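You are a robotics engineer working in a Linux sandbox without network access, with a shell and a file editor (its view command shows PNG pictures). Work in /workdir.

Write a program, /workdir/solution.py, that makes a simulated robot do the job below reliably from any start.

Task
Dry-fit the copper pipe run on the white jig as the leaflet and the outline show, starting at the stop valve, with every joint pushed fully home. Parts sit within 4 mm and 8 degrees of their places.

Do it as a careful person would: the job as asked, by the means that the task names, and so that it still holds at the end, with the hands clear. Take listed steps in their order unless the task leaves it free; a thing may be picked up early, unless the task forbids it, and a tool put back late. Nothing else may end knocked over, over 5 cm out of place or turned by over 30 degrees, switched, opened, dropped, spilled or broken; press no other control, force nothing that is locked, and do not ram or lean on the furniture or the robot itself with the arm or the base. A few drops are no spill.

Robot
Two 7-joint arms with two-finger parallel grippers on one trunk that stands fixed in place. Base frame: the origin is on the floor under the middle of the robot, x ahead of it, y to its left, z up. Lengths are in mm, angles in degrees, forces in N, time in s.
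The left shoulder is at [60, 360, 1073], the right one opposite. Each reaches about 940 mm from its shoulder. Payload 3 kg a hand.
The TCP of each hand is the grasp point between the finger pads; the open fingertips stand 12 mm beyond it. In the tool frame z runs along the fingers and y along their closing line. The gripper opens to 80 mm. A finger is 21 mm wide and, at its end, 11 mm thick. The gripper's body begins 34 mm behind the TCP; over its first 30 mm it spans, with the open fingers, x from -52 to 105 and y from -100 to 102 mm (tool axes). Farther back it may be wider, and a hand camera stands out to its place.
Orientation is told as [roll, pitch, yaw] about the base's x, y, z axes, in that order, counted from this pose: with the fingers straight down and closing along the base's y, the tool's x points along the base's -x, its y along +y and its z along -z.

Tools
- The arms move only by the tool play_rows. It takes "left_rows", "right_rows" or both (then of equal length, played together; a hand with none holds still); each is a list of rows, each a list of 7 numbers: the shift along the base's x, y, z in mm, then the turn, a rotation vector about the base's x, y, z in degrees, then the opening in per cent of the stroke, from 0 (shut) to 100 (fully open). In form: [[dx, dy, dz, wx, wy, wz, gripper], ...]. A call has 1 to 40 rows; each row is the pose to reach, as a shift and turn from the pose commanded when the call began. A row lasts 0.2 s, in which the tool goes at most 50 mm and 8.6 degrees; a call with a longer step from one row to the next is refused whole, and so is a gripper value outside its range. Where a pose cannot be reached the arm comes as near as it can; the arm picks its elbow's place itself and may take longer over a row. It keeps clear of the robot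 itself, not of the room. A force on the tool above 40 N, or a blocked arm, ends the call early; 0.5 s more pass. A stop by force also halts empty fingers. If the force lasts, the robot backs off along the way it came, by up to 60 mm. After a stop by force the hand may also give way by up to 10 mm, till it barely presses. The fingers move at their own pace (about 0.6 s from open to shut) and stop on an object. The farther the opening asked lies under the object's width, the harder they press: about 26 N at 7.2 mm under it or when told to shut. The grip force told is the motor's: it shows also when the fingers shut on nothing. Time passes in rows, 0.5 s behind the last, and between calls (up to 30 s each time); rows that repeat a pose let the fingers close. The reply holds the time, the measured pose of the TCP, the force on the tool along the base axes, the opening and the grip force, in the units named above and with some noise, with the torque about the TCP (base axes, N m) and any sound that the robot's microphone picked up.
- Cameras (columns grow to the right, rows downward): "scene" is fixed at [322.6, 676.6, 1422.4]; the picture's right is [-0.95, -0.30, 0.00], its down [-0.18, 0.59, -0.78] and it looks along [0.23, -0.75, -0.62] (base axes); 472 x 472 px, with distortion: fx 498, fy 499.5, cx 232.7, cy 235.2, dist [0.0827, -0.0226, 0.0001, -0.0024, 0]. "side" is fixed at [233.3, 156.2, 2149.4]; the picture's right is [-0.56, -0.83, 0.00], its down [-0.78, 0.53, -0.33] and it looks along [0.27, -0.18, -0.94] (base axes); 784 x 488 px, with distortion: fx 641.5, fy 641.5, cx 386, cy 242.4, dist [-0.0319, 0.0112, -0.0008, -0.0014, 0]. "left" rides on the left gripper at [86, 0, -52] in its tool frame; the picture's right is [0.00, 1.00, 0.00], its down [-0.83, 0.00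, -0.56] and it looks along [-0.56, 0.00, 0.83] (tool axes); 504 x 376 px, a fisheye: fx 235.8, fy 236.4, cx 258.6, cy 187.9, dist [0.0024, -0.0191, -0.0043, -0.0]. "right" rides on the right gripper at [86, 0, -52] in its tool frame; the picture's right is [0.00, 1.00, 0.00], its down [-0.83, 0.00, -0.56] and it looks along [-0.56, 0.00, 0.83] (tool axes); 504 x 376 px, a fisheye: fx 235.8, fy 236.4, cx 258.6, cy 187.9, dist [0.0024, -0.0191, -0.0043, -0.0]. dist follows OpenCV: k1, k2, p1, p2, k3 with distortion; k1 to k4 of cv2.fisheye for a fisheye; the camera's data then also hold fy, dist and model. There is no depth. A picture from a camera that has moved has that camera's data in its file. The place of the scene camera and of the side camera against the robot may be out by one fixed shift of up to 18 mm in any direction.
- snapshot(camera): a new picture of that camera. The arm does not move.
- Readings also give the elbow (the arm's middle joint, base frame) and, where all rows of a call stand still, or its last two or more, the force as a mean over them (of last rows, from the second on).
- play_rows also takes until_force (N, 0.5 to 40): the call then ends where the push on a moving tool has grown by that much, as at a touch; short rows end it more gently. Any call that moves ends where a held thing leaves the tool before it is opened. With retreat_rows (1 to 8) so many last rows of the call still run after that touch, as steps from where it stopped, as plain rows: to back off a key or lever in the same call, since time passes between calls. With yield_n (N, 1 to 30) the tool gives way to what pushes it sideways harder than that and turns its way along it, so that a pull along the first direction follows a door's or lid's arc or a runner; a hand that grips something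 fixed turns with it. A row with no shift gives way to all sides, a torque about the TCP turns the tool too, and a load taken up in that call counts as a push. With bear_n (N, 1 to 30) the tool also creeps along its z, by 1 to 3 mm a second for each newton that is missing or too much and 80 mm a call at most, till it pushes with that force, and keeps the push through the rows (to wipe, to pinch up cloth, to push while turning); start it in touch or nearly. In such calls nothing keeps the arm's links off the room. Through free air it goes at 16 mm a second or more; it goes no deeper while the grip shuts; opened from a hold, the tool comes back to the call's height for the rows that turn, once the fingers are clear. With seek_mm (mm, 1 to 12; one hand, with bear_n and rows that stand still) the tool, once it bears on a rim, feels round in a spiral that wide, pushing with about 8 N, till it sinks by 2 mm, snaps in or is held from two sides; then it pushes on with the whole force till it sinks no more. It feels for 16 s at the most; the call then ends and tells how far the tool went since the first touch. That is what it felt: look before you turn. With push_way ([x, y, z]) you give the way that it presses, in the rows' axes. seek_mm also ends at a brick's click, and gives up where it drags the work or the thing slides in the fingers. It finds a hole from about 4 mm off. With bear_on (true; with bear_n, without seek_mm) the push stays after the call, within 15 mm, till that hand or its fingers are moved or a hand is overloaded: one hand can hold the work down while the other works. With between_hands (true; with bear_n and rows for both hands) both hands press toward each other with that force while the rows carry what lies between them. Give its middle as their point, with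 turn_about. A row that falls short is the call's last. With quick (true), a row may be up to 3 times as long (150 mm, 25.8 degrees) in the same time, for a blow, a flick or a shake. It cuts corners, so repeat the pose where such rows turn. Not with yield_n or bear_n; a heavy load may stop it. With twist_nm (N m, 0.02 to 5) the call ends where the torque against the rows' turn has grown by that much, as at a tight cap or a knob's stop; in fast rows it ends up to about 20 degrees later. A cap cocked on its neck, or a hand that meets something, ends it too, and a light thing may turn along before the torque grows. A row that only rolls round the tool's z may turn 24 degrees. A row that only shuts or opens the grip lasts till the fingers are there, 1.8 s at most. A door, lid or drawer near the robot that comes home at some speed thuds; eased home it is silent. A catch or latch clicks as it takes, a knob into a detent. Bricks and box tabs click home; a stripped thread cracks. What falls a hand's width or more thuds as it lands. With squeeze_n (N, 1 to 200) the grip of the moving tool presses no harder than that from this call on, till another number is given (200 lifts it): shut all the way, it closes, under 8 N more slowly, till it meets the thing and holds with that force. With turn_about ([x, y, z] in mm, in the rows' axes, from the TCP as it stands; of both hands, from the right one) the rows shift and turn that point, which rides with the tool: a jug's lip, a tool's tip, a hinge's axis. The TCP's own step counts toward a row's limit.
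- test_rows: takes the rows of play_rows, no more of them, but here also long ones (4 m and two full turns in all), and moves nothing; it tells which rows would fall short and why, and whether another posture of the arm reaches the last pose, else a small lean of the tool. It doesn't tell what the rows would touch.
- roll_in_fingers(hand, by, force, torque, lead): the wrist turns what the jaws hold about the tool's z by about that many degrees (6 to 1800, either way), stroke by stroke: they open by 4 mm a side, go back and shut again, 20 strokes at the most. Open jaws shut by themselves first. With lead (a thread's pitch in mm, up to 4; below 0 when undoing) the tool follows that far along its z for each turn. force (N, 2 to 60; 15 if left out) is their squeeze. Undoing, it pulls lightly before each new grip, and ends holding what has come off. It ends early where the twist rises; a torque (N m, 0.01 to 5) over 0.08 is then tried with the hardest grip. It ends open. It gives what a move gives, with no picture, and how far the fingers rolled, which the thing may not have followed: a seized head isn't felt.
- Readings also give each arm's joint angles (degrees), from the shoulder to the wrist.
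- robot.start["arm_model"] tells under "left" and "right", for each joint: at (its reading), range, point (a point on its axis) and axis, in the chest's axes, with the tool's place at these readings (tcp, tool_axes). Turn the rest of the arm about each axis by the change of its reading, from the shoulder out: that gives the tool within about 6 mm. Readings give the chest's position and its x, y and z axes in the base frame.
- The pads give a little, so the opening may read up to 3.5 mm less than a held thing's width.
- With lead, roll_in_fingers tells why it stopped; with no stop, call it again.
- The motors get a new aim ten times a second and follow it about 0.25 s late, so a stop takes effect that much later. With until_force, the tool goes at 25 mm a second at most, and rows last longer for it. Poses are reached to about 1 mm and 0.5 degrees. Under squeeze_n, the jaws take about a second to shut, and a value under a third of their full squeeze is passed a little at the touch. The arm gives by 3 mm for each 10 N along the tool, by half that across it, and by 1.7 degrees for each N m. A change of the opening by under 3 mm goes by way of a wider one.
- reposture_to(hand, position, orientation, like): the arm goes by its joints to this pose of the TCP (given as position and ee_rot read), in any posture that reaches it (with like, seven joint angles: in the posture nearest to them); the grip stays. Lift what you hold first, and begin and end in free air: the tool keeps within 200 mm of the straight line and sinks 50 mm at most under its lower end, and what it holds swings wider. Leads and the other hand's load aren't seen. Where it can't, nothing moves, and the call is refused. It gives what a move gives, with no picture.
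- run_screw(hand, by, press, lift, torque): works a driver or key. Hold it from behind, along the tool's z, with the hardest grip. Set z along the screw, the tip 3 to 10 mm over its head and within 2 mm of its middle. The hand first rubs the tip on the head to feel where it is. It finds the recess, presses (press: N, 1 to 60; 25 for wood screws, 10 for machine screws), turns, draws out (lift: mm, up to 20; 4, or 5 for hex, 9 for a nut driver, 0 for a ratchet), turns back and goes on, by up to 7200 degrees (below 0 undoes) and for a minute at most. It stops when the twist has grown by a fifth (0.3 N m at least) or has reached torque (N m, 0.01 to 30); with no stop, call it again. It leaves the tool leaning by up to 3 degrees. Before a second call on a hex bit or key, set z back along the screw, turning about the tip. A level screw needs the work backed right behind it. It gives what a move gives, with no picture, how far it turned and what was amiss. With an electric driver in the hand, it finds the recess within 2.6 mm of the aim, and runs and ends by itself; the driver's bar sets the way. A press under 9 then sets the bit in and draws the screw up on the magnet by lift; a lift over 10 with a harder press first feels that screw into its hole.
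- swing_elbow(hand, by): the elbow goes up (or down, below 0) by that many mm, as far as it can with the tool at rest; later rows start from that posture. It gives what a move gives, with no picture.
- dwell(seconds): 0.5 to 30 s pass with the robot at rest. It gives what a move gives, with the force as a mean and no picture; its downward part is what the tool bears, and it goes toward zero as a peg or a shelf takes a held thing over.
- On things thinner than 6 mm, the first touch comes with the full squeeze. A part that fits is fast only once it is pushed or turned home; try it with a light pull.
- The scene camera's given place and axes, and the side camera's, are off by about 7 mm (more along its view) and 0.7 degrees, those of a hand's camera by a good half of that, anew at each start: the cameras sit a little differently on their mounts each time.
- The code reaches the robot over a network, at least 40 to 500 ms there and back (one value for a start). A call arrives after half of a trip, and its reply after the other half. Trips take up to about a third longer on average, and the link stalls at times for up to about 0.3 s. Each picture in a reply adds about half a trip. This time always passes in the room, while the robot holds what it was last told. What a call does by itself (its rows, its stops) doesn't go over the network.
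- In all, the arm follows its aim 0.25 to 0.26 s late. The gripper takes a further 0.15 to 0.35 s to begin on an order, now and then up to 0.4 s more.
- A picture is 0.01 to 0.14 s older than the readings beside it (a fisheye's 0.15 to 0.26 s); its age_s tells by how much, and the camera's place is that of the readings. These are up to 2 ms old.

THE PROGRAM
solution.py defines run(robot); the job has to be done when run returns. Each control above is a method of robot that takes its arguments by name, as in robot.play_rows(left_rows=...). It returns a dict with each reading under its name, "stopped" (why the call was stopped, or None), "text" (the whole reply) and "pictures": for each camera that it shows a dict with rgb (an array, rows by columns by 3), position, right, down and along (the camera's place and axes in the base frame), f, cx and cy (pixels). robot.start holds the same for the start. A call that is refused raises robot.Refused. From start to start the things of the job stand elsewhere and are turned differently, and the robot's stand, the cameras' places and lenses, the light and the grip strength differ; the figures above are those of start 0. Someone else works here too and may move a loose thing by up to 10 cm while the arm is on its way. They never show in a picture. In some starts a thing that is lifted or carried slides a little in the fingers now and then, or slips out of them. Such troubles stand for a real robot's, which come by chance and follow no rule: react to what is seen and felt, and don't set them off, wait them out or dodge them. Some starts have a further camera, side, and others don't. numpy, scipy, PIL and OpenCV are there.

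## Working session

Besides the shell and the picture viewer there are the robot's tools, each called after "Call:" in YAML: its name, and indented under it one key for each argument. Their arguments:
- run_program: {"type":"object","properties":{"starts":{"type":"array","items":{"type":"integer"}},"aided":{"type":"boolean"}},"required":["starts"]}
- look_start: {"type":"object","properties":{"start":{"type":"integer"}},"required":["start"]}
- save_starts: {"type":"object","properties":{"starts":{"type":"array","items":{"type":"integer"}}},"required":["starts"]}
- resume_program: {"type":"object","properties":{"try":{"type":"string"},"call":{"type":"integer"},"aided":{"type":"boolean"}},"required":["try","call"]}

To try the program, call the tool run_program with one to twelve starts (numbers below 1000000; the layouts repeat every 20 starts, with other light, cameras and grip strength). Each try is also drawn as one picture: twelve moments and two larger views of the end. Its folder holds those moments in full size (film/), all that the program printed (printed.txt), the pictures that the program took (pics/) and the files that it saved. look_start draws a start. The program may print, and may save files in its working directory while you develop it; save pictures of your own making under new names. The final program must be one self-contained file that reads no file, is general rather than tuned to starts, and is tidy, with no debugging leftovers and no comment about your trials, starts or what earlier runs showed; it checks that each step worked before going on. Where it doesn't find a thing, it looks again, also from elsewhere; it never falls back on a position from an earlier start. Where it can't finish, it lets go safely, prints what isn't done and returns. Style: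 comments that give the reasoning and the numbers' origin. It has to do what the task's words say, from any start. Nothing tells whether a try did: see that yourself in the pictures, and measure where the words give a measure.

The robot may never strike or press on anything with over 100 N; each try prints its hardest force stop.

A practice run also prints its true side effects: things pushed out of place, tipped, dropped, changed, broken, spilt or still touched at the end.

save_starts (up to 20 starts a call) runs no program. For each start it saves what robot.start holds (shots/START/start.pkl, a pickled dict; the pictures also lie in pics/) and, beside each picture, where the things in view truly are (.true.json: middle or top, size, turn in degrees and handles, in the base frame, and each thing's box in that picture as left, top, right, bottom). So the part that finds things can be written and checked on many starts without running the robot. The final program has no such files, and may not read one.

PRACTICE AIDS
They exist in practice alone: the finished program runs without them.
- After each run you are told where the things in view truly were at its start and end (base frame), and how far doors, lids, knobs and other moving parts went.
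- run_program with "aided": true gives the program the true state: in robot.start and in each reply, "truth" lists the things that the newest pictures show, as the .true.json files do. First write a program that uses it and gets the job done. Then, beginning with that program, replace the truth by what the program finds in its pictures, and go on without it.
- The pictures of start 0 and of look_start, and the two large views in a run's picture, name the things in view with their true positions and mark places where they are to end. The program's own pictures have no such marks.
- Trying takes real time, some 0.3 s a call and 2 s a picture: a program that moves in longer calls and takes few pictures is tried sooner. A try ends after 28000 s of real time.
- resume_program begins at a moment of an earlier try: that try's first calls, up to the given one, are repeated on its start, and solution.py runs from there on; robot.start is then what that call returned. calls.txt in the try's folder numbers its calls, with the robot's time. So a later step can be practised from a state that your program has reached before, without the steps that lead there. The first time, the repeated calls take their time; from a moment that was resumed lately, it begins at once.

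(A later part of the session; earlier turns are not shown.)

```bash
cd /workdir && cat src/e_arm.py src/f_site.py src/g_plan.py
```

```text
# ------------------------------------------------------------------ the arms

def hand_boxes(gap):
    """The hand as boxes (low corner, high corner) in the tool frame, fingers gap apart.

    The sizes are the data sheet's, split up by the hand's shape: the body is only 62 mm
    thick, the camera stands out on a stalk, and a finger thickens toward its root.
    """
    g = gap / 2
    finger = [((-10.5, g, -6), (10.5, g + 12, 12)), ((-10.5, g, -18), (10.5, g + 20, -6)),
              ((-11, g, -34), (11, g + 27, -18))]
    other = [((a[0], -b[1], a[2]), (b[0], -a[1], b[2])) for a, b in finger]
    return np.array(finger + other + [((-31, -102, -110), (31, 102, -34)),
                                      ((-55, -45, -200), (55, 45, -48)),
                                      ((30, -25, -100), (106, 25, -45))], float)


CAMERA = pose((86, 0, -52))     # a hand camera's place in the tool frame
LOOKS_ALONG = np.array([-.56, 0, .83])


class Arm:
    """One arm with its gripper and camera."""

    def __init__(self, robot, side):
        self.robot, self.side = robot, side
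        chest = pose(robot.start["chest position"])
        chest[:3, :3] = np.transpose(robot.start["chest axes"])
        self.shoulder = carry(chest, robot.start["arm_model"][side]["point"][0])
        self.outward = np.sign(self.shoulder[1])
        self.mount, self.white = np.eye(4), np.ones(3)
        self.read(robot.start)
        self.aim, self.opening = self.tool, min(self.width, 80)

    def read(self, reply):
        roll, pitch, yaw = reply[self.side + "_ee_rot"]
        self.tool = tool_pose(reply[self.side + "_position"], yaw, pitch, roll)
        self.width = reply[self.side + "_width"]
        self.elbow = np.array(reply[self.side + "_elbow"])
        self.force = np.array(reply.get(self.side + "_mean force", reply[self.side + "_force"]))
        self.stopped = reply["stopped"]

    def wrist(self, T):
        """The wrist's centre and the hand's turn against the arm, with the elbow on top.

        By the arm model the centre lies 207 mm behind the TCP and 88 mm toward the forearm,
        and the last joint has the middle of its range at 45 degrees of turn inward.
        """
        back = T[:3, 3] - 207 * T[:3, 2]
        out = back - self.shoulder - 200 * UP
        out = unit(out - T[:3, 2] * (out @ T[:3, 2]))
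        turn = np.degrees(np.arctan2(-out @ T[:3, 1], -out @ T[:3, 0]))
        return back - 88 * out, wrap(turn + 45 * self.outward)

    def strain(self, T):
        """0 for an easy pose, growing toward the limits, None beyond them.

        The stretched arm is 719 mm from shoulder to wrist; the last joint turns 164 degrees.
        """
        centre, turn = self.wrist(T)
        stretch = norm(centre - self.shoulder)
        if not 230 < stretch < 706 or abs(turn) > 148:
            return None
        return max(0, stretch - 670) / 20 + max(0, abs(turn) - 100) / 60

    def play(self, path, still=2, **options):
        """Run through the poses of path, one a row. Returns whether a touch ended it."""
        rows = [[*(T[:3, 3] - self.aim[:3, 3]), *turn_between(self.aim, T), self.opening / .8]
                for T in [*path] + [path[-1]] * still]
        try:
            self.read(self.robot.play_rows(**{self.side + "_rows": np.array(rows).tolist()}, **options))
        except self.robot.Refused as refusal:
            raise Trouble(f"a move was refused: {refusal}")
        if self.stopped and "until_force" in options and "on the tool changed" in self.stopped:
            # the robot's own aim now lies on the rows' line, as far along as the tool got
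            way = unit(path[-1][:3, 3] - self.aim[:3, 3])
            self.aim = shifted(self.aim, way * ((self.tool - self.aim)[:3, 3] @ way))
            return True
        self.aim = path[-1]
        if (self.stopped or norm((self.tool - self.aim)[:3, 3]) > 12
                or norm(turn_between(self.tool, self.aim)) > 5):
            self.aim = self.tool
            raise Trouble(f"the {self.side} arm didn't get there: {self.stopped or 'out of reach'}")
        return False

    def move(self, T, pace=35, spin=0, **options):
        """Straight to T at pace mm a row; spin is a turn about z that the way must include."""
        start = self.aim
        shift = T[:3, 3] - start[:3, 3]
        rest = turn_between(start, level(0, 0, 0, -spin) @ T)
        count = int(max(norm(shift) / pace, (abs(spin) + norm(rest)) / 7)) + 1
        path = []
        for t in np.arange(1, count + 1) / count:
            path.append(level(0, 0, 0, spin * t) @ pose(turn=rest * t) @ start)
            path[-1][:3, 3] = start[:3, 3] + shift * t
        # A long turn swings the elbow out, toward the wall: it is raised again between calls.
        for part in np.array_split(path, max(count // 36, int(abs(spin) // 65)) + 1):
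            if self.play(part, **options):
                return True
            if pace > 20:
                self.raise_elbow()
        return False

    def raise_elbow(self):
        sideways = unit(np.cross(UP, self.wrist(self.tool)[0] - self.shoulder))
        if abs((self.elbow - self.shoulder) @ sideways) > 70:
            try:
                self.read(self.robot.swing_elbow(hand=self.side, by=150))
            except self.robot.Refused:
                pass    # it is as high as it gets

    def settle(self, T, point=(0, 0, 0), within=.35, tries=4):
        """Go to T and take out what the joints' friction leaves, as seen at point (tool frame)."""
        self.move(T, pace=20)
        for _ in range(tries):
            turn = turn_between(self.tool, T)
            if norm(carry(T, point) - carry(self.tool, point)) < within and norm(turn) < .5:
                break
            aim = pose(turn=.7 * turn) @ self.aim
            aim[:3, 3] = self.aim[:3, 3] + .7 * (T[:3, 3] - self.tool[:3, 3])
            self.play([aim])

    def feel(self, shift, force, pace=1):
        """Move by shift till the push grows by force. Returns whether it did.

        A stop takes 0.25 s, so at 1 mm a row the push passes the limit by about 4 N.
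        """
        return self.move(shifted(self.aim, shift), pace, still=1, until_force=force)

    def open_to(self, gap):
        if abs(gap - self.opening) > .1:
            self.opening = gap
            self.play([self.aim], still=3)

    def hand(self):
        """The fingers and the body as they stand, for leaving them out of a picture."""
        boxes = hand_boxes(self.width)[:7]
        boxes[6, 1, 2] -= 5     # the body's edge is rounded, so the camera sees a little farther
        return [carry(self.tool, box(*b)) for b in boxes]

    def look(self):
        # a fisheye's picture is a quarter of a second old, so the arm must have come to rest
        self.read(self.robot.dwell(seconds=.5))
        data = self.robot.snapshot(camera=self.side)["pictures"][self.side]
        return View(data, self.mount, self.white, self.hand())


# ------------------------------------------------------------------ what is where

class Part:
    def __init__(self, kind, T):
        self.kind, self.T = kind, T
        self.relays = 0         # how often it was laid down for a new grip

    def pieces(self):
        return [carry(self.T, p) for p in self.kind.pieces]

    def middle(self):
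        return carry(self.T, self.kind.middle)


def grid(low, high, step=3):
    axes = [np.linspace(a, b, int((b - a) / step) + 2) for a, b in zip(low, high)]
    return np.stack(np.meshgrid(*axes), -1).reshape(-1, 3)


class Site:
    """The work place as last seen: jig, kit board, wall, leaflet and parts."""

    def __init__(self, jig):
        self.jig = jig
        self.boards = [(jig, *PLATE)]   # frame on its top, low and high corner
        self.walls = []                 # a point and the normal toward the free side
        self.loose, self.placed = [], {}
        self.misses = []                # tool poses at which a grasp failed
        self.valve = [carry(jig, piece) for piece in VALVE]
        self.valve_socket = carry(jig @ level(0, 0, AXIS, 90), lathe([(88, AXIS), (120, AXIS)]))
        saddle = np.vstack([grid((-3, 12, 0), (3, 16, 15)), grid((-3, -16, 0), (3, -12, 15))])
        self.fixed = np.vstack([carry(jig @ level(x, y, 0, a), saddle) for x, y, a in SADDLES]
                               + [carry(jig, grid(p[0], p[-1], 7)) for p in VALVE])

    def add_rails(self, part):
        """A round part comes between two rails, 32 mm long and 6 mm high, which stay behind.

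        They sit up to 7 mm off the part's middle; a pipe's toward the middle of the board.
        """
        frame = level(*part.T[:2, 3], self.ground(part.T[:3, 3]), heading(part.T[:3, 0]))
        inward = np.sign(carry(inv(frame), self.boards[-1][0][:3, 3])[0])
        ends = sorted((23 * inward, -(11 if part.kind.is_pipe else 23) * inward))
        rails = [grid((ends[0], y, 6), (ends[1], y + 5, 6)) for y in (12, -17)]
        self.fixed = np.vstack([self.fixed, carry(frame, np.vstack(rails))])

    def ground(self, points):
        height = np.full(np.shape(points)[:-1], self.jig[2, 3] - TABLE_TO_JIG)
        for frame, low, high in self.boards:
            xy = carry(inv(frame), points)[..., :2]
            height[((xy > low) & (xy < high)).all(-1)] = frame[2, 3]
        return height

    def lay(self, kind, xy, yaw):
        """The pose of a part that lies level at xy."""
        return level(*xy, self.ground(np.r_[xy, 0]) + kind.rest, yaw)

    def others(self, part):
        """The pieces of all coloured things near the part."""
        near = [p for p in [*self.loose, *self.placed.values()]
                if p is not part and norm(p.middle() - part.middle()) < 190]
        return [piece for p in near for piece in p.pieces()] + [self.valve_socket]

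    def obstacles(self, but=None):
        """Points on everything but one part, each with the room (4th column) to leave to it."""
        clouds = [(self.fixed, .8)] + [(carry(p.T, p.kind.cloud), room) for parts, room in
                                       ((self.placed.values(), 1), (self.loose, 2.5))
                                       for p in parts if p is not but]
        return np.vstack([np.c_[points, np.full(len(points), room)] for points, room in clouds])

    def clearance(self, T, gap, obstacles):
        """The least spare room round the hand at T; below 0 it would be too close."""
        boxes = hand_boxes(gap)
        corners = carry(T, boxes[:, CORNERS, range(3)].reshape(-1, 3))
        room = [(corners[:, 2] - self.ground(corners)).min() - 1.2]
        room += [((corners - point) @ normal).min() - 7 for point, normal in self.walls]
        if min(room) >= 0:
            near = obstacles[(abs(obstacles[:, :2] - T[:2, 3]) < 130).all(1)]
            local = carry(inv(T), near[:, :3])[:, None]
            beyond = np.maximum(boxes[:, 0] - local, local - boxes[:, 1])
            room.append((norm(np.maximum(beyond, 0), axis=2).min(1) - near[:, 3]).min(initial=50))
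        return min(room)

    def cost(self, arm, T, gap, obstacles):
        """How unwelcome it is for that arm to stand at T; None if it can't."""
        strain = arm.strain(T)
        # the wrist's housing and the forearm's end reach about 100 mm from the wrist's centre
        if strain is None or any((arm.wrist(T)[0] - p) @ n < 110 for p, n in self.walls):
            return None
        room = self.clearance(T, gap, obstacles)
        missed = sum(norm(T[:3, 3] - M[:3, 3]) < 2 and norm(turn_between(T, M)) < 15 for M in self.misses)
        return None if room < 0 else strain + .5 / (1 + room) + 2 * missed

    def inland(self, point):
        """The nearest place where a hand may turn freely, clear of wall, leaflet and valve."""
        point = np.array(point)
        valve = carry(self.jig, (0, 125, 0)), -self.jig[:3, 1]
        for origin, normal in [valve, *self.walls]:
            away = unit(normal * (1, 1, 0))
            point += away * max(0, 135 - (point - origin) @ away)
        return point


CORNERS = np.array(list(itertools.product((0, 1), repeat=3)))


# ------------------------------------------------------------------ choosing a grasp

# tool is the tool's pose in the part's frame.
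Grasp = namedtuple("Grasp", "tool width cost covers")
SPARE = 11      # the fingers open this much wider than the part to come and go
START_GAP = 2   # between the two ends, before a push


def grasps(kind):
    """Every grip of the part, from both sides, leaning in several ways.

    The pads are centred 3.4 mm beyond the TCP; shallower grips keep the tips off rails.
    """
    for grip in kind.grips:
        rolls = (0,) if kind.is_round else (0, 8, -8)
        for side, pitch, roll, rise in itertools.product((90, -90), (0, 10, -10, 20, -20, 28, -28),
                                                         rolls, (3.4, 5, 6.5, 8)):
            tool = tool_pose((grip.x, grip.y, 0), grip.across + side, pitch, roll) @ pose((0, 0, -rise))
            # the camera sees what lies on its side of the fingers far better
            hidden = carry(inv(tool), kind.middle)[0] < -10
            yield Grasp(tool, grip.width, grip.cost + 1.5 * hidden + (rise - 3.4) / 3, grip.covers)


def likenesses(kind, T):
    """Poses that the part can't be told from T in: round ones may roll, pipes swap ends."""
    rolls = (0,) if not kind.is_round else (0, 8, -8) if kind is ADAPTOR else (0, 8, -8, 15, -15)
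    return [T @ level(0, 0, 0, yaw) @ pose(turn=(roll, 0, 0))
            for yaw in ((0, 180) if kind.is_pipe else (0,)) for roll in rolls]


def lean(T):
    return np.degrees(np.arccos(min(1, -T[2, 2])))


def cheapest(options):
    """The option whose first item, its cost, is least; None if there is none."""
    return min((o for o in options if o[0] is not None), key=lambda o: o[0], default=None)


def plus(*costs):
    return None if None in costs else sum(costs)


def stance(site, arm, kind, T, grasp, obstacles):
    """Cost and tool pose for taking or leaving a part at T with that grasp, or None."""
    gap = min(grasp.width + SPARE, 80)
    tools = [S @ grasp.tool for S in likenesses(kind, T) if S[:3, 0] @ T[:3, 0] > 0]
    return cheapest((plus(site.cost(arm, tool, gap, obstacles), lean(tool) / 15), tool) for tool in tools)


def approach(site, arm, kind, goal, way, held, width, obstacles):
    """Cost, tool pose at home and the mm left to go, for pushing a part home along way.

    held is the tool's pose in the part's frame. If the fingers would meet a saddle
    before the part is home, they let go early and a fingertip does the rest.
    """
    options = []
    for home in (S @ held for S in likenesses(kind, goal)):
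        start = site.cost(arm, shifted(home, -way * (kind.depth + START_GAP + 1)), width, obstacles)
        for left in () if start is None else (0, 3, 6):
            costs = [site.cost(arm, shifted(home, -way * back), gap, obstacles)
                     for back, gap in ((left, width + 7), ((left + kind.depth) / 2, width))]
            if None not in costs:
                options.append((max(start, *costs) + lean(home) / 10 + left / 2, home, left))
                break
    return cheapest(options)
```

```bash
cd /workdir && sed -n 1,330p src/h_job.py
```

```text
# ------------------------------------------------------------------ the job

CARRY = 62      # the TCP's height over the jig on the way: the load just clears the other parts
RELAY = (-90, -113)     # the middle of the jig's largest free area, which both arms reach
TABLE_HEIGHT = 740      # only a first guess: the calibration measures the jig's height
# Views of the outline: target x and y, the hand's yaw, pitch and roll, distance. Turns show how
# a camera sits sideways, leans how far back it sits, targets far apart how the jig is turned.
CALIBRATION = [(-30, -100, 0, 20, 0, 260), (0, -210, 0, 0, 0, 190), (-50, -215, -45, 25, 0, 175),
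               (-20, -110, -75, 15, 0, 200), (60, -110, 0, 20, 20, 175), (-70, -10, 0, 20, -20, 175),
               (20, 0, 45, 10, 0, 190), (-40, -30, 100, 20, 0, 200), (-40, -200, 90, 10, 0, 190)]


class Fitter:
    def __init__(self, robot):
        self.robot = robot
        self.arms = [Arm(robot, side) for side in ("right", "left")]
        self.arm = None         # the one at work; the other one waits aside
        self.site = None
        self.held = None        # the part in the hand
        self.grasp = None       # the tool's pose in that part's frame
        self.width = 0          # that part's width between the pads
        self.seated = set()     # the steps that were seen to be done
        self.focus = None       # where the part in question was last seen
        self.upset = False      # whether a trouble is still to be cleared up

    # ---- getting about

    def travel(self, T):
        """To T by way of the carrying height; large turns are made where there is room."""
        arm, site = self.arm, self.site
        start, floor = arm.aim, site.jig[2, 3] + CARRY
        a, b = (np.r_[S[:2, 3], max(S[2, 3], floor)] for S in (start, T))
        turn = wrap(tool_yaw(T) - tool_yaw(start))
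        # of the two ways round, take the one that stays within the last joint's range
        needed = (arm.wrist(T)[1] - arm.wrist(start)[1]
                  + heading(b - arm.shoulder) - heading(a - arm.shoulder))
        turn += 360 * round((needed - turn) / 360)
        stations = [(a, start, 0), (b, T, turn), (T[:3, 3], T, 0)]
        if abs(turn) > 12 or norm(b - a) > 130:
            stations[1:2] = [(site.inland(a), start, 0), (site.inland(b), T, turn), (b, T, 0)]
        for point, axes, spin in stations:
            station = shifted(axes, point - axes[:3, 3])
            if norm(point - arm.aim[:3, 3]) > 2 or norm(turn_between(arm.aim, station)) > 1:
                arm.move(station, spin=spin)

    def park(self):
        """Bring the arm at work back in front of its shoulder, high over the table's edge."""
        if self.arm:
            arm, top = self.arm, self.site.jig[2, 3]
            self.travel(tool_pose((*self.site.inland(arm.aim[:3, 3])[:2], top + 200)))
            # the left arm has no wall on its side and can stand farther out
            x, y, _ = arm.shoulder + (320, 200, 0) if arm.outward > 0 else self.site.inland(arm.shoulder + (320, 0, 0))
            arm.move(tool_pose((x, y, top + 280)))
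            self.arm = None

    def use(self, arm):
        if arm is not self.arm:
            self.park()
            self.arm = arm
            arm.move(shifted(arm.aim, self.site.inland(arm.aim[:3, 3] + (60, 0, 0)) - arm.aim[:3, 3]))

    def viewpoint(self, arm, target, way, distance, radius):
        """A tool pose that shows the ball (target, radius) from about the direction way."""
        obstacles, options = self.site.obstacles(), []
        inward = unit((self.site.inland(arm.shoulder + (400, 0, 0)) - target) * (1, 1, 0))
        allowed = np.degrees(np.arctan(radius / distance))
        for give in (0, .2, .4, .7, 1):
            eye = target + distance * unit(way + give * inward)
            for yaw, pitch in itertools.product(range(-180, 180, 30), (0, 15, 30, -15)):
                T = tool_pose(eye, yaw, pitch) @ inv(CAMERA)
                x, y, z = (target - eye) @ T[:3, :3]
                # the picture is free from 11 degrees behind the camera to 52 toward the fingers
                ahead, aside = np.degrees(np.arctan2(-x, z)), np.degrees(np.arctan2(y, np.hypot(x, z)))
                if (allowed - 11 < ahead < 52 - allowed and abs(aside) < 50 - allowed
                        and T[2, 3] > self.site.jig[2, 3] + CARRY - 5):
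                    options.append((plus(self.site.cost(arm, T, 80, obstacles), 8 * give, abs(pitch) / 40,
                                         abs(wrap(yaw - tool_yaw(arm.aim))) / 60), T))
            if give and cheapest(options):
                return cheapest(options)

    def look_at(self, target, way=UP, distance=150, radius=35):
        """A picture of the target, by the arm at work unless the other is much better placed."""
        options = [(found[0] + 4 * (arm is not self.arm), arm, found[1]) for arm in self.arms
                   if (found := self.viewpoint(arm, target, way, distance, radius))]
        if not options:
            raise Trouble("no camera gets a view of it")
        _, arm, T = cheapest(options)
        self.use(arm)
        if arm.opening < 60:
            arm.opening = 80    # the fingers leave the picture on the way
        self.travel(T)
        return arm.look()

    # ---- surveying

    def survey_jig(self):
        """Find the jig, and calibrate both hand cameras on its outline."""
        height = TABLE_HEIGHT + TABLE_TO_JIG
        score, jig = max((find_jig(View(data), height) for data in self.robot.start["pictures"].values()),
                         key=lambda found: found[0])
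        for arm, y in itertools.product(self.arms, (200, 380)):
            if score < .25:     # look again from over the middle of the table
                start = arm.aim
                arm.move(tool_pose((480, arm.shoulder[1] - arm.outward * y, height + 320)))
                score, jig = find_jig(arm.look(), height)
                arm.move(start)
        if score < .25:
            raise Trouble("the jig isn't in sight")
        self.site, self.arm = Site(jig), self.arms[1]
        shots, colours = [], ([], [])
        for k, arm in enumerate(self.arms):
            self.use(arm)
            for x, y, yaw, pitch, roll, distance in CALIBRATION:
                T = tool_pose(carry(self.site.jig, (x, y, 0)), -arm.outward * yaw, pitch, roll)
                T = T @ pose(-distance * LOOKS_ALONG) @ inv(CAMERA)
                for _ in range(5):
                    if arm.strain(T) is None:
                        T = shifted(T, 30 * unit((arm.shoulder - T[:3, 3]) * (1, 1, .3)))
                if arm.strain(T) is None:
                    continue
                self.travel(T)
                view = arm.look()
                if not shots and (closer := find_jig(view, height))[0] > .25:
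                    self.site = Site(closer[1])
                if found := locate(view, self.site.jig):
                    shots.append((k, view.reported, *found))
                    colour, seen = view.plan(view.data["rgb"], self.site.jig @ pose((*RELAY, 0)), 50, 4)
                    colours[k].append(colour[seen].astype(float))
            if len(colours[k]) < 4:
                raise Trouble("the outline doesn't match the pictures")
        jig, mounts = calibrate(self.site.jig, shots)
        self.site = Site(jig)
        for arm, mount, colour in zip(self.arms, mounts, map(np.vstack, colours)):
            colour = colour[(colour.max(1) < 250) & (colour.min(1) > 60)]
            arm.mount, arm.white = mount, np.median(colour / colour[:, 1:2], 0)

    def survey_table(self):
        """Find the kit board, the wall at the table's end and the foot of the leaflet."""
        site, step = self.site, 2
        table = site.jig @ pose((0, 0, -TABLE_TO_JIG))
        self.use(self.arms[0])
        target = carry(table, (-20, PLATE[0][1], 0))
        for height in (330, 290):   # first from the jig's end, then from over the board
            self.travel(tool_pose(site.inland(target + (-40, 0, height)), 0, 12) @ inv(CAMERA))
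            view = self.arm.look()
            frame, half = table @ pose((50, -350, 0)), np.array([350, 500])
            wood, seen = view.plan(np.maximum(view.share("wood"), view.share("copper")),
                                   frame @ pose((0, 0, TABLE_TO_KIT)), half, step)
            wood = cv2.morphologyEx(np.uint8(seen & (wood > .5)), cv2.MORPH_OPEN, np.ones((9, 9)))
            felt, seen = view.plan(view.share("felt"), frame, half, step)
            felt = cv2.morphologyEx(np.uint8(seen & (felt > .5)), cv2.MORPH_OPEN, np.ones((3, 3)))
            if felt.sum() < 1000:
                raise Trouble("the table isn't in sight")
            rows, cols = np.nonzero(felt)
            wood[:rows.min()] = wood[:, :cols.min()] = 0    # the floor and the wall are brownish too
            blob = max(cv2.findContours(wood, cv2.RETR_EXTERNAL, cv2.CHAIN_APPROX_NONE)[0],
                       key=cv2.contourArea, default=None)
            if blob is None or cv2.contourArea(blob) * step ** 2 < 200 * 200:
                raise Trouble("the kit board isn't in sight")
            centre, size, angle = cv2.minAreaRect(np.float32(blob[:, 0, ::-1] * step - half))
            board = frame @ level(*centre, TABLE_TO_KIT, angle)
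            target = board[:3, 3]
            rows = np.flatnonzero(felt.any(1))
            offset, slope = straight_edge(rows * step - half[0], felt[rows].argmax(1) * step - half[1])
            site.walls = [(carry(frame, (0, offset, 0)), frame[:3, :3] @ unit(np.array([-slope, 1, 0])))]
            if height > 300:
                paper, seen = view.plan(view.share("paper"), frame, half, step)
                paper = cv2.morphologyEx(np.uint8(seen & (paper > .5)), cv2.MORPH_OPEN, np.ones((3, 3)))
                paper[:(PLATE[1][0] + 20 - 50 + half[0]) // step] = 0
                paper[:, :int(offset + 60 + half[1]) // step] = 0
                cols = np.flatnonzero(paper.any(0))
                leaflet = []
                if len(cols) > 50:
                    offset, slope = straight_edge(cols * step - half[1], paper[:, cols].argmax(0) * step - half[0])
                    # it stands as a tent 193 mm deep and 265 mm high, so it leans back by 20 degrees
                    leaflet = [(carry(frame, (offset, 0, 0)), frame[:3, :3] @ unit(np.array([-1, slope, .36])))]
            site.walls += leaflet
        site.boards[1:] = [(board, -np.array(size) / 2, np.array(size) / 2)]
        self.take_stock(view, target)
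        for part in site.loose:
            if part.kind.is_round:
                site.add_rails(part)

    def wanted(self):
        return Counter(step.kind for n, step in STEPS.items() if n not in self.site.placed)

    def take_stock(self, view, centre, half=200):
        """Replace what is known of the loose parts round centre by what the view shows."""
        site = self.site
        frame = level(*centre[:2], site.jig[2, 3] + AXIS)
        inside = [p for p in site.loose if abs(p.middle() - centre)[:2].max() < half - 40]
        site.loose = [p for p in site.loose if p not in inside]
        hidden = site.valve + [piece for p in [*site.placed.values(), *site.loose] for piece in p.pieces()]
        missing = self.wanted() - Counter(p.kind for p in site.loose)
        found = []
        for kind, count in missing.items():
            for x, y, yaw in candidates(view, kind, frame, half, hidden, count + 4):
                # follow the line of sight to the height at which it would lie there
                point, eye = carry(frame, (x, y, 0)), view.place[:3, 3]
                point += (point - eye) * (site.ground(point) + kind.rest - point[2]) / (point - eye)[2]
                for extra in (0,) if kind.is_pipe or not kind.is_round else (0, 90, 180, 270):
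                    T = site.lay(kind, point[:2], yaw + extra)
                    T, quality = fit(kind, T, [view], hidden, T, lying(kind, .5), 5)
                    found.append((quality * filling(view, kind, T) ** .5, Part(kind, T)))
        # Best first, with a bonus for size: an elbow's shape is also found within a tee.
        taken = []
        for quality, part in sorted(found, key=lambda f: -f[0] - len(f[1].kind.cloud) ** .5 / 200):
            cloud = carry(part.T, part.kind.cloud[::7] * .7 + part.kind.middle * .3)
            if quality > .4 and missing[part.kind] and all(
                    norm(cloud[:, None] - other, axis=2).min() > 4 for other in taken):
                missing[part.kind] -= 1
                taken.append(cloud)
                site.loose.append(part)
                part.quality = quality

    def search(self, kind, first=None):
        """Look over the table, beginning at first, till a loose part of that kind is known."""
        site = self.site
        spots = [] if first is None else [first]
        spots += [frame[:3, 3] for frame, _, _ in site.boards[1:]]
        spots += [carry(site.jig, (x, y, 0)) for x, y in ((-20, -150), (0, 80), (60, -330), (-80, -560),
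                                                         (90, -560), (0, 300))]
        for way, spot in itertools.product((UP, unit(UP + (0, .5, 0))), spots):
            spot = np.r_[spot[:2], site.jig[2, 3]]
            self.take_stock(self.look_at(spot, way, 290, 160), spot)
            if any(p.kind is kind for p in site.loose):
                return
        raise Lost(f"no {kind.name} is to be seen")

    def measure(self, part):
        """Two close pictures, from either side along the part's axis, give its full pose."""
        kind, site = part.kind, self.site
        axis = unit(part.T[:3, 0] * (1, 1, 0))
        if kind.is_pipe:
            axis = np.cross(UP, axis)
        if axis @ (self.arm.tool @ CAMERA @ [0, 0, 0, 1] - [*part.middle(), 1])[:3] < 0:
            axis = -axis
        views = [self.look_at(part.middle(), unit(UP + side * .55 * axis), 160, kind.nose + 5) for side in (1, -1)]
        small = kind.is_round and not kind.is_pipe
        fits = [fit(kind, T, views, site.others(part), T, lying(kind, 3), 7) for T in
                (part.T @ level(0, 0, 0, yaw) for yaw in (range(0, 360, 45) if small else (0,)))]
        T, quality = max(fits, key=lambda f: f[1] + small * np.clip(.3 * mouth_darkness(views, kind, f[0]), -.2, .2))
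        if quality < .5:
            raise Trouble(f"the {kind.name} isn't where it was")
        # What lies within the stereo's error of level on the ground does lie so.
        flat = site.lay(kind, T[:2, 3], heading(T[:3, 0]))
        if abs(flat[2, 3] - T[2, 3]) < 2.5 and norm(turn_between(flat, T)) < 5:
            T, _ = fit(kind, flat, views, site.others(part), flat, (3, 3, .1, .1, .1, 5), 2)
        part.T = T

    # ---- handling

    def plan(self, part, number):
        """Arm, grasp, tool pose at the part, and where to lay it down if it needs a new grip."""
        site, kind = self.site, part.kind
        obstacles = site.obstacles(but=part)
        goal, way = self.goal(number)
        every = sorted(grasps(kind), key=lambda g: g.cost)
        fitting = {}

        def direct(T, enough=0):
            best = None
            for (k, grasp), arm in itertools.product(enumerate(every), self.arms):
                if best and (grasp.cost > best[0] or best[0] < enough):
                    break
                take = None if grasp.covers else stance(site, arm, kind, T, grasp, obstacles)
                if take and (k, arm) not in fitting:
                    fitting[k, arm] = approach(site, arm, kind, goal, way, grasp.tool, grasp.width, obstacles)
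                if take and fitting[k, arm]:
                    option = grasp.cost + take[0] + fitting[k, arm][0] + .5 * (arm is not self.arm), arm, grasp, take[1]
                    best = cheapest([option, best or option])
            return best

        best = direct(part.T)
        if best and (best[0] < 7 or part.relays):
            return *best[1:], None
        takes = sorted(((grasp.cost + take[0], arm, grasp, take[1]) for grasp in every for arm in self.arms
                        if (take := stance(site, arm, kind, part.T, grasp, obstacles))), key=lambda t: t[0])
        options = []
        for spot in self.free_spots(part):
            for cost, arm, grasp, tool in takes[:12]:
                if leave := stance(site, arm, kind, spot, grasp, obstacles):
                    if onward := direct(spot, enough=3):
                        options.append((.3 * (cost + leave[0]) + onward[0], arm, grasp, tool, leave[1]))
                    break
        relay = cheapest(options)
        if best and (not relay or best[0] < relay[0] + 3):
            return *best[1:], None
        if not relay:
            raise Trouble(f"no grip takes the {kind.name} to its place")
        return relay[1:]

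    def free_spots(self, part):
        """Poses on the jig's free area in which the part could be laid down."""
        for shift in ((0, 0), (0, 45), (0, -45)):
            xy = carry(self.site.jig, (*np.add(RELAY, shift), 0))[:2]
            if all(norm(p.middle()[:2] - xy) > p.kind.nose + part.kind.nose + 15
                   for p in self.site.loose if p is not part):
                return [self.site.lay(part.kind, xy, yaw) for yaw in range(0, 360, 45)]
        return []

    def pick(self, part, arm, grasp, tool):
        kind, site = part.kind, self.site
        self.use(arm)
        held = inv(part.T) @ tool
        arm.opening = 80
        self.travel(tool @ pose((0, 0, -55)))
        # a last look: it may have been moved in the meantime
        T, quality = fit(kind, part.T, [arm.look()], site.others(part), part.T, (3, 3, .1, .1, .1, 3), 4)
        if quality < .45 or norm(T[:3, 3] - part.T[:3, 3]) > 3:
            raise Trouble(f"the {kind.name} isn't where it was")
        tool = shifted(tool, .5 * (T[:3, 3] - part.T[:3, 3]))
        arm.opening = min(grasp.width + SPARE, 80)
        arm.settle(tool @ pose((0, 0, -30)), within=.6, tries=2)
        blocked = arm.feel(tool[:3, 2] * 29, 7, pace=3)
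        if not blocked:
            arm.settle(tool, within=.5, tries=2)
            self.shut()
        if blocked or not -4.5 < arm.width - grasp.width < 2.5:
            site.misses.append(tool)
            arm.open_to(min(grasp.width + SPARE, 80))
            arm.move(arm.aim @ pose((0, 0, -32)), pace=10, still=0)
            raise Trouble(f"the fingers met something beside the {kind.name}")
        site.loose.remove(part)
        self.held, self.grasp, self.width = part, held, grasp.width
        arm.move(shifted(arm.aim, 20 * UP), pace=8, still=0)

    def shut(self):
        self.arm.opening = 0
        self.arm.play([self.arm.aim], still=5)
```

```bash
cd /workdir && sed -n 330,620p src/h_job.py; cat src/z_dbg.py; cat dev/dbg.py dev/sf.py
```

```text
        self.arm.play([self.arm.aim], still=5)

    def check_grip(self):
        if self.arm.width < self.width - 6:
            raise Trouble(f"the {self.held.kind.name} has left the fingers")

    def check_hold(self, near):
        """See how the part sits in the fingers, close to that pose but against a plain ground."""
        arm, part, site = self.arm, self.held, self.site
        kind, obstacles = part.kind, site.obstacles()
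        tree = cKDTree(obstacles[:, :3])

        def clutter(T):
            eye, cloud = (T @ CAMERA)[:3, 3], carry(T @ inv(self.grasp), kind.cloud[::5])
            behind = eye + (cloud - eye) * np.arange(1.2, 3, .04)[:, None, None]
            return (tree.query(behind, distance_upper_bound=6)[0] < 6).any(0).mean()

        places = [shifted(near, (x, y, 10)) for x, y in itertools.product((0, -35, 35, -65), (0, -35, 35))]
        place = cheapest((plus(site.cost(arm, T, self.width, obstacles + (0, 0, 0, 3)), 8 * clutter(T),
                               norm(T[:3, 3] - near[:3, 3]) / 80), T) for T in places)
        self.travel(place[1] if place else near)
        view = arm.look()
        self.check_grip()
        part.T = arm.tool @ inv(self.grasp)
        others = site.others(part)
        # The pads fix it across the fingers; it can slide and swing between them.
        spread = (5, .4, 4, 0 if kind.is_round else 4, 6, .5 if kind.is_pipe else 3)
        T, quality = max((fit(kind, arm.tool @ pose(turn=(0, swing, 0)) @ inv(self.grasp), [view], others,
                              arm.tool, spread, 6) for swing in (0, -9, 9)), key=lambda f: f[1])
        unmoved = fit(kind, part.T, [view], others, arm.tool, np.divide(spread, 20), 1)[1]
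        moved = norm(carry(T, kind.cloud) - carry(part.T, kind.cloud), axis=1).max()
        print("   hold", round(quality, 2), round(unmoved, 2), round(moved, 1), _fmt(inv(arm.tool) @ T @ self.grasp))
        if max(quality, unmoved) < .45:
            raise Trouble(f"the {kind.name} has shifted in the fingers")
        # The grasp itself is known to 0.5 mm, so it is only given up for a clearly better fit.
        if moved > 1.2 and quality > unmoved + .08:
            part.T, self.grasp = T, inv(T) @ arm.tool

    def let_go(self):
        """Open just enough, and draw the fingers out along themselves."""
        arm, part = self.arm, self.held
        part.T = arm.tool @ inv(self.grasp)
        arm.open_to(min(self.width + 7, 80))
        self.held = None
        self.site.loose.append(part)
        arm.move(arm.aim @ pose((0, 0, -32)), pace=10, still=0)

    def lay_down(self, tool):
        """Lower the held part at that tool pose till it touches, and let go."""
        arm, part = self.arm, self.held
        self.travel(shifted(tool, 35 * UP))
        if not arm.feel(-25 * UP, 4, pace=3) and not arm.feel(-16 * UP, 3, pace=.8):
            raise Trouble(f"the {part.kind.name} found no ground")
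        self.let_go()
        part.relays += 1

    # ---- joining

    def goal(self, number):
        """Where the step's part is at home, in line with the part it joins; and the way to push."""
        site, step = self.site, STEPS[number]
        goal, way = self.drawn(number), site.jig[:3, :3] @ level(0, 0, 0, step.push)[:3, 0]
        if step.joins in site.placed:
            meet = goal[:3, 3] + way * (step.kind.nose - step.kind.depth)
            off = carry(site.placed[step.joins].T @ inv(self.drawn(step.joins)), meet) - meet
            goal = shifted(goal, off * (1, 1, 0))
        return goal, way

    def drawn(self, number):
        step = STEPS[number]
        return self.site.jig @ level(step.x, step.y, AXIS, step.yaw)

    def insert(self, number):
        arm, part, site = self.arm, self.held, self.site
        kind, obstacles = part.kind, site.obstacles()
        goal, way = self.goal(number)
        back, rest = -way * (kind.depth + START_GAP), np.zeros(3)
        for looked in (False, True):
            found = approach(site, arm, kind, goal, way, self.grasp, self.width, obstacles)
            if not found:
                raise Trouble(f"as it sits in the fingers, the {kind.name} can't be brought home")
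            _, home, left = found
            if not looked:
                self.check_hold(shifted(home, back + 35 * UP))
        nose = carry(inv(home), goal[:3, 3] + way * kind.nose)
        start = shifted(home, back)
        arm.move(shifted(start, 40 * UP), still=0)
        arm.settle(shifted(start, 18 * UP), nose, .5)
        if arm.feel(-17.5 * UP, 5, pace=1.5):
            early = arm.tool[2, 3] - start[2, 3]
            if early > 3:
                raise Trouble(f"the {kind.name} sat down on something")
            start = shifted(start, (early + .5) * UP)   # saddle and jig are a sure measure of height
            print("   touched", round(early, 2))

        def progress():     # along the way, across it and upward, from where the ends meet
            off = carry(arm.tool, nose) - carry(start, nose)
            return np.array([off @ way - START_GAP, off @ np.cross(UP, way), off @ UP])

        def push(to, *forces):
            """Push till the end is that deep; ease off sideways where a stop comes before."""
            for force in forces:
                if not arm.feel(way * (to - progress()[0]), force):
                    return
                arm.play([arm.aim])
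                sideways = arm.force - rest - way * ((arm.force - rest) @ way)
                print("      stop", force, progress().round(2), (site.jig[:3, :3].T @ (arm.force - rest)).round(1))
                if norm(sideways) > 2:      # the arm gives by 0.15 to 0.3 mm for each N
                    arm.play([shifted(arm.aim, .15 * sideways)], still=0)

        # A joint takes the end only within about 0.7 mm. Where it doesn't, try the nearest
        # place not tried yet; the height is less sure than the side.
        places = np.array([(a, b) for a in np.arange(-2.5, 2.6, .25) for b in np.arange(-2.5, 3.6, .25)])
        rank = np.hypot(places[:, 0] * 1.3, places[:, 1])
        for _ in range(14):
            side, up = places[rank.argmin()]
            arm.settle(shifted(start, side * np.cross(UP, way) + up * UP), nose, .3, 3)
            rest = arm.force
            push(7, 5, 6)
            if progress()[0] > 4.5:
                break
            print("   blocked", progress().round(2), side, up)
            rank[norm(places - progress()[1:], axis=1) < .8] += 5
            rank[norm(places - (side, up), axis=1) < .4] += 1
            arm.move(shifted(arm.aim, -way * (progress()[0] + START_GAP)), still=0)
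        else:
            raise Trouble(f"the {kind.name} didn't find the joint")
        # It is in: on to the stop, or as far as the fingers may go.
        end = kind.depth - left if left else kind.depth + 5
        for force in (8, 10):
            if progress()[0] < min(end, kind.depth) - .3:
                push(end, force)
        print("   in", progress().round(2), left)
        arm.move(shifted(arm.aim, -way * max(0, (rest - arm.force) @ way - 2) * .15), still=0)
        self.let_go()
        site.loose.remove(part)
        part.T = goal
        site.placed[number] = part

    def inspect(self, number):
        """Look at a placed part. Returns how far its joint stands open."""
        site, part = self.site, self.site.placed[number]
        goal, way = self.goal(number)
        view = self.look_at(carry(goal, part.kind.middle), UP, 150 + part.kind.nose, part.kind.nose)
        fits = [fit(part.kind, T, [view], site.others(part), T, (6, 6, .3, .5, .5, 3), 4)
                for T in (shifted(goal, -way * back) for back in (0, 6, 13))]
        T, quality = max(fits, key=lambda f: f[1])
        off = goal[:3, 3] - T[:3, 3]
        gap = off @ way
        print("   seen", number, round(quality, 2), (site.jig[:3, :3].T @ off).round(2), turn_between(goal, T).round(1))
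        if quality < .45 or gap > part.kind.depth - 2 or norm(off - gap * way) > 3.5 or norm(turn_between(goal, T)) > 7:
            del site.placed[number]
            site.loose.append(part)
            raise Trouble(f"the {part.kind.name} isn't in its joint")
        part.T = T
        return gap

    def press(self, number, force=10):
        """Push a placed part home from behind with the shut fingers."""
        site, part = self.site, self.site.placed[number]
        way = self.goal(number)[1]
        cloud = carry(part.T, part.kind.cloud) - part.T[:3, 3]
        rear = part.T[:3, 3] + way * (cloud @ way)[norm(np.cross(cloud, way), axis=1) < 15].min()
        everything, rest = site.obstacles(), site.obstacles(but=part)
        options = []
        for arm, yaw, lean_out in itertools.product(self.arms, (0, 90, 180, 270), (0, 12, 24)):
            # the fingers lean away from the robot where reach or the leaflet ask for it
            T = pose(rear + 5 * UP, (0, -lean_out, 0)) @ tool_pose((0, 0, 0), heading(way) + yaw)
            for back in (15, 19, 23, 27):
                start = shifted(T, -way * back)
                cost = plus(site.cost(arm, start, 0, everything + (0, 0, 0, 2)),
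                            site.cost(arm, shifted(start, way * 8), 0, rest),
                            lean_out / 12, yaw % 180 / 45, 3 * (arm is not self.arm),
                            abs(wrap(tool_yaw(T) - tool_yaw(arm.aim))) / 180)
                if cost is not None:
                    options.append((cost, arm, start))
                    break
        if not options:
            raise Trouble(f"no fingertip gets behind the {part.kind.name}")
        _, arm, start = cheapest(options)
        self.use(arm)
        arm.opening = 0
        self.travel(shifted(start, 35 * UP))
        arm.settle(shifted(start, 27 * UP), within=1, tries=2)
        if arm.feel(-27 * UP, 6, pace=3):
            raise Trouble(f"the fingers met something behind the {part.kind.name}")
        touched = arm.feel(way * (part.kind.depth + 10), force)
        print("   pressed", number, touched, ((arm.tool[:3, 3] - rear) @ way).round(1))
        arm.move(shifted(arm.aim, -way * 6), pace=4, still=0)
        arm.move(shifted(arm.aim, 35 * UP), pace=12, still=0)

    # ---- the sequence

    def fit_part(self, number):
        """Bring one part from wherever it lies into its joint."""
        kind, site = STEPS[number].kind, self.site
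        for _ in range(4):      # more than one round only if it is laid down for a new grip
            if not any(p.kind is kind for p in site.loose):
                self.search(kind)
            part = min((p for p in site.loose if p.kind is kind),
                       key=lambda p: norm(p.middle() - carry(site.jig, (*RELAY, 0))))
            self.focus = part.middle()
            self.measure(part)
            arm, grasp, tool, relay = self.plan(part, number)
            self.pick(part, arm, grasp, tool)
            if relay is None:
                return self.insert(number)
            self.lay_down(relay)
        raise Trouble(f"no grip takes the {kind.name} to its place")

    def seat(self, number):
        """Press till the joint looks shut, or nearly so and a press gains nothing more."""
        gap = self.inspect(number)
        for _ in range(3):
            if gap < .8:
                return
            self.press(number)
            before, gap = gap, self.inspect(number)
            if before - .4 < gap < 2:
                return
        raise Trouble(f"the {STEPS[number].kind.name} won't go home")

    def recover(self):
        """After a trouble: empty the hand, and look afresh at what the trouble may have moved."""
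        arm, site = self.arm, self.site
        spot = self.focus
        if self.held and arm.width > self.width - 6:
            obstacles, part = site.obstacles(), self.held
            grasp = Grasp(self.grasp, self.width, 0, False)
            place = cheapest(found for T in self.free_spots(part)
                             if (found := stance(site, arm, part.kind, T, grasp, obstacles)))
            if not place:
                raise Lost(f"there is no room to lay the {part.kind.name} down")
            self.lay_down(place[1])
            spot = part.middle()
        self.held = None
        spot = np.r_[spot[:2], site.jig[2, 3]]
        self.take_stock(self.look_at(spot, UP, 290, 160), spot)

    def assemble(self):
        """Always work on the first step that isn't known to be done."""
        site, troubles = self.site, Counter()
        while waiting := [n for n in STEPS if n not in self.seated]:
            number = waiting[0]
            try:
                if troubles[number] and self.upset:
                    self.upset = False
                    self.recover()
                    if STEPS[number].joins in site.placed:
                        self.seated.discard(STEPS[number].joins)
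                        continue
                if number not in site.placed:
                    self.fit_part(number)
                self.seat(number)
                self.seated.add(number)
            except Trouble as trouble:
                print(f"step {number}: {trouble}")
                troubles[number] += 1
                self.upset = True
                if troubles[number] > 5:
                    raise

    def finish(self):
        """Later pushes can ease earlier joints, so press on every end of the run once more.

        Branches come first and the main line last, since a push on a branch tugs at it.
        """
        for number in (13, 9, 16, 11, 7):
            self.press(number)
        for number in STEPS:
            self.inspect(number)

    def run(self):
        self.survey_jig()
        self.survey_table()
        self.assemble()
        self.finish()
        self.park()


def run(robot):
    Fitter(robot).run()


# ===== development hooks
import pickle, time, traceback, functools
LOG = []
_me = [None]
def _fmt(T): return np.r_[T[:3, 3], Rotation.from_matrix(T[:3, :3]).as_euler('xyz', degrees=True)].round(1).tolist()
def _fmt_tool(T): return _fmt(T @ DOWNWARD)
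_now = [0, 0]; _last = ['']
_read = Arm.read
def _r(self, reply):
    _read(self, reply); _now[0] = reply['time']; _last[0] = reply['text']
    ex = [k for k in reply if 'lean' in k or 'sound' in k or 'heard' in k]
    if ex: print('   !!', reply['time'], {k: reply[k] for k in ex})
    if DEBUG.get('calls'): print('      .', reply['time'], self.side[0], _fmt_tool(self.tool), self.width, reply[self.side + '_force'], (self.stopped or '')[:70], self.elbow.round())
Arm.read = _r
_vinit = View.__init__
VIEWS = []
def _vi(self, *a, **k):
    _vinit(self, *a, **k); self.id = len(VIEWS); VIEWS.append((a, k))
View.__init__ = _vi
_fit = fit
def fit(kind, start, views, others, pivot, spread, reach=6):
    T, q = _fit(kind, start, views, others, pivot, spread, reach)
    import sys; who = sys._getframe(1).f_code.co_name
    if who == '<genexpr>': who = 'check_hold'
    if who != 'take_stock':
        LOG.append(dict(who=who, kind=kind.name, start=start, views=[v.id for v in views], others=[np.float32(o) for o in others], pivot=pivot, spread=spread, reach=reach, T=T, q=q, t=_now[0]))
        if who in ('pick',):
            D = inv(pivot) @ T @ inv(start) @ pivot
            print('   fit', who, len(LOG) - 1, round(q, 2), _fmt(D))
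    return T, q
def _wrap(name, after):
    f = getattr(Fitter, name)
    def g(self, *a, **k):
        t = time.process_time(); r = f(self, *a, **k); s = after(self, r, *a)
        if s is not None: print(f'{_now[0]:.0f}s {name} [{time.process_time() - t:.0f}]', s)
        return r
    setattr(Fitter, name, g)
def _rel(s, T): return _fmt(inv(s.site.jig) @ T)
_wrap('survey_jig', lambda s, r: (_fmt(s.site.jig), [(_fmt(a.mount), a.white.round(2).tolist()) for a in s.arms]))
_wrap('survey_table', lambda s, r: ([(carry(inv(s.site.jig), p).round().tolist(), n.round(2).tolist()) for p, n in s.site.walls], _rel(s, s.site.boards[1][0]), s.site.boards[1][2].round()))
_wrap('take_stock', lambda s, r, *a: ' '.join(f'{p.kind.name[:6]}({p.T[0,3]:.0f},{p.T[1,3]:.0f},{heading(p.T[:3,0]):.0f};{getattr(p,"quality",0):.2f})' for p in s.site.loose))
_wrap('measure', lambda s, r, p: (p.kind.name, _fmt(p.T), round(LOG[-1]['q'], 2), len(LOG) - 1))
_wrap('plan', lambda s, r, p, n: (n, r[0].side, _fmt_tool(r[1].tool), 'at', _fmt_tool(r[2]), 'relay', r[3] is not None and _fmt_tool(r[3])))
_wrap('pick', lambda s, r, *a: s.arm.width)
_wrap('insert', lambda s, r, n: n)
_cal = calibrate
def calibrate(jig, shots):
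    r = _cal(jig, shots); print('cal', _fmt(jig), [s[0] for s in shots]); LOG.append(dict(who='cal', jig=jig, shots=shots, r=r)); return r
_run = run
def run(robot):
    try: _run(robot)
    except Exception as e:
        print(repr(e), [(f.name, f.lineno) for f in traceback.extract_tb(e.__traceback__)][2:]); print(_last[0][:500])
    finally: pickle.dump((VIEWS, LOG), open('log.pkl', 'wb'))
import numpy as np, cv2
from PIL import Image
def overlay(S,view,kind,T,others=(),size=300,extra=True):
    pts,uv,n=S.outline(view,[S.carry(T,p) for p in kind.pieces],others)
    al=view.project(S.carry(T,kind.cloud)); lo,hi=al.min(0),al.max(0); c=(lo+hi)/2; h=max(hi-lo)/2*1.15+8; k=size/2/h
    M=np.array([[k,0,size/2-k*c[0]],[0,k,size/2-k*c[1]]])
    im=cv2.warpAffine(np.ascontiguousarray(view.data['rgb']),M,(size,size),flags=cv2.INTER_CUBIC)
    for p in uv@M[:,:2].T+M[:,2]: cv2.circle(im,(int(p[0]*16),int(p[1]*16)),10,(0,255,255),-1,cv2.LINE_AA,4)
    if not extra: return im
    m=cv2.warpAffine(view.share(kind.colour),M,(size,size))
    return np.vstack([im,np.repeat((m*255).astype(np.uint8)[...,None],3,2)])
def sheet(ims,n,path='v/a.png'):
    ims=list(ims)+[np.zeros_like(ims[0])]*(-len(ims)%n)
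    Image.fromarray(np.vstack([np.hstack(ims[i:i+n]) for i in range(0,len(ims),n)])).save(path)
def show(S,T):
    from scipy.spatial.transform import Rotation
    return np.r_[T[:3,3],Rotation.from_matrix(T[:3,:3]).as_euler('xyz',degrees=True)].round(2).tolist()
import pickle,glob
def load(S,n):
    d=sorted(glob.glob(f'runs/{n}*'))[-1]; V,L=pickle.load(open(d+'/log.pkl','rb'))
    class Lazy(dict):
        def __missing__(s,i): s[i]=S.View(*V[i][0],**V[i][1]); return s[i]
    return Lazy(),L
def kinds(S): return {k.name:k for k in (S.SHORT,S.MEDIUM,S.LONG,S.TEE,S.ELBOW,S.STOP_END,S.ADAPTOR,S.CAP)}
import sys;sys.path.insert(0,'dev')
import S; from dbg import *
V,L=load(S,sys.argv[1]); K=kinds(S); ims=[]
ids=[int(a) for a in sys.argv[2:]] if sys.argv[2][0].isdigit() else [i for i,e in enumerate(L) if e['who'] in sys.argv[2:]]
for i in ids:
    e=L[i]; k=K[e['kind']]; T,q=S.fit(k,e['start'],[V[j] for j in e['views']],e['others'],e['pivot'],e['spread'],e['reach'])
    print(i,e['who'],k.name,show(S,T),round(float(q),2),'rel',show(S,S.inv(e['pivot'])@T@S.inv(e['start'])@e['pivot']))
    ims+=[overlay(S,V[j],k,T,e['others'],size=370 if len(ids)<9 else 300,extra=len(ids)<5) for j in e['views']]
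sheet(ims,4 if len(ids)<9 else 5)
```

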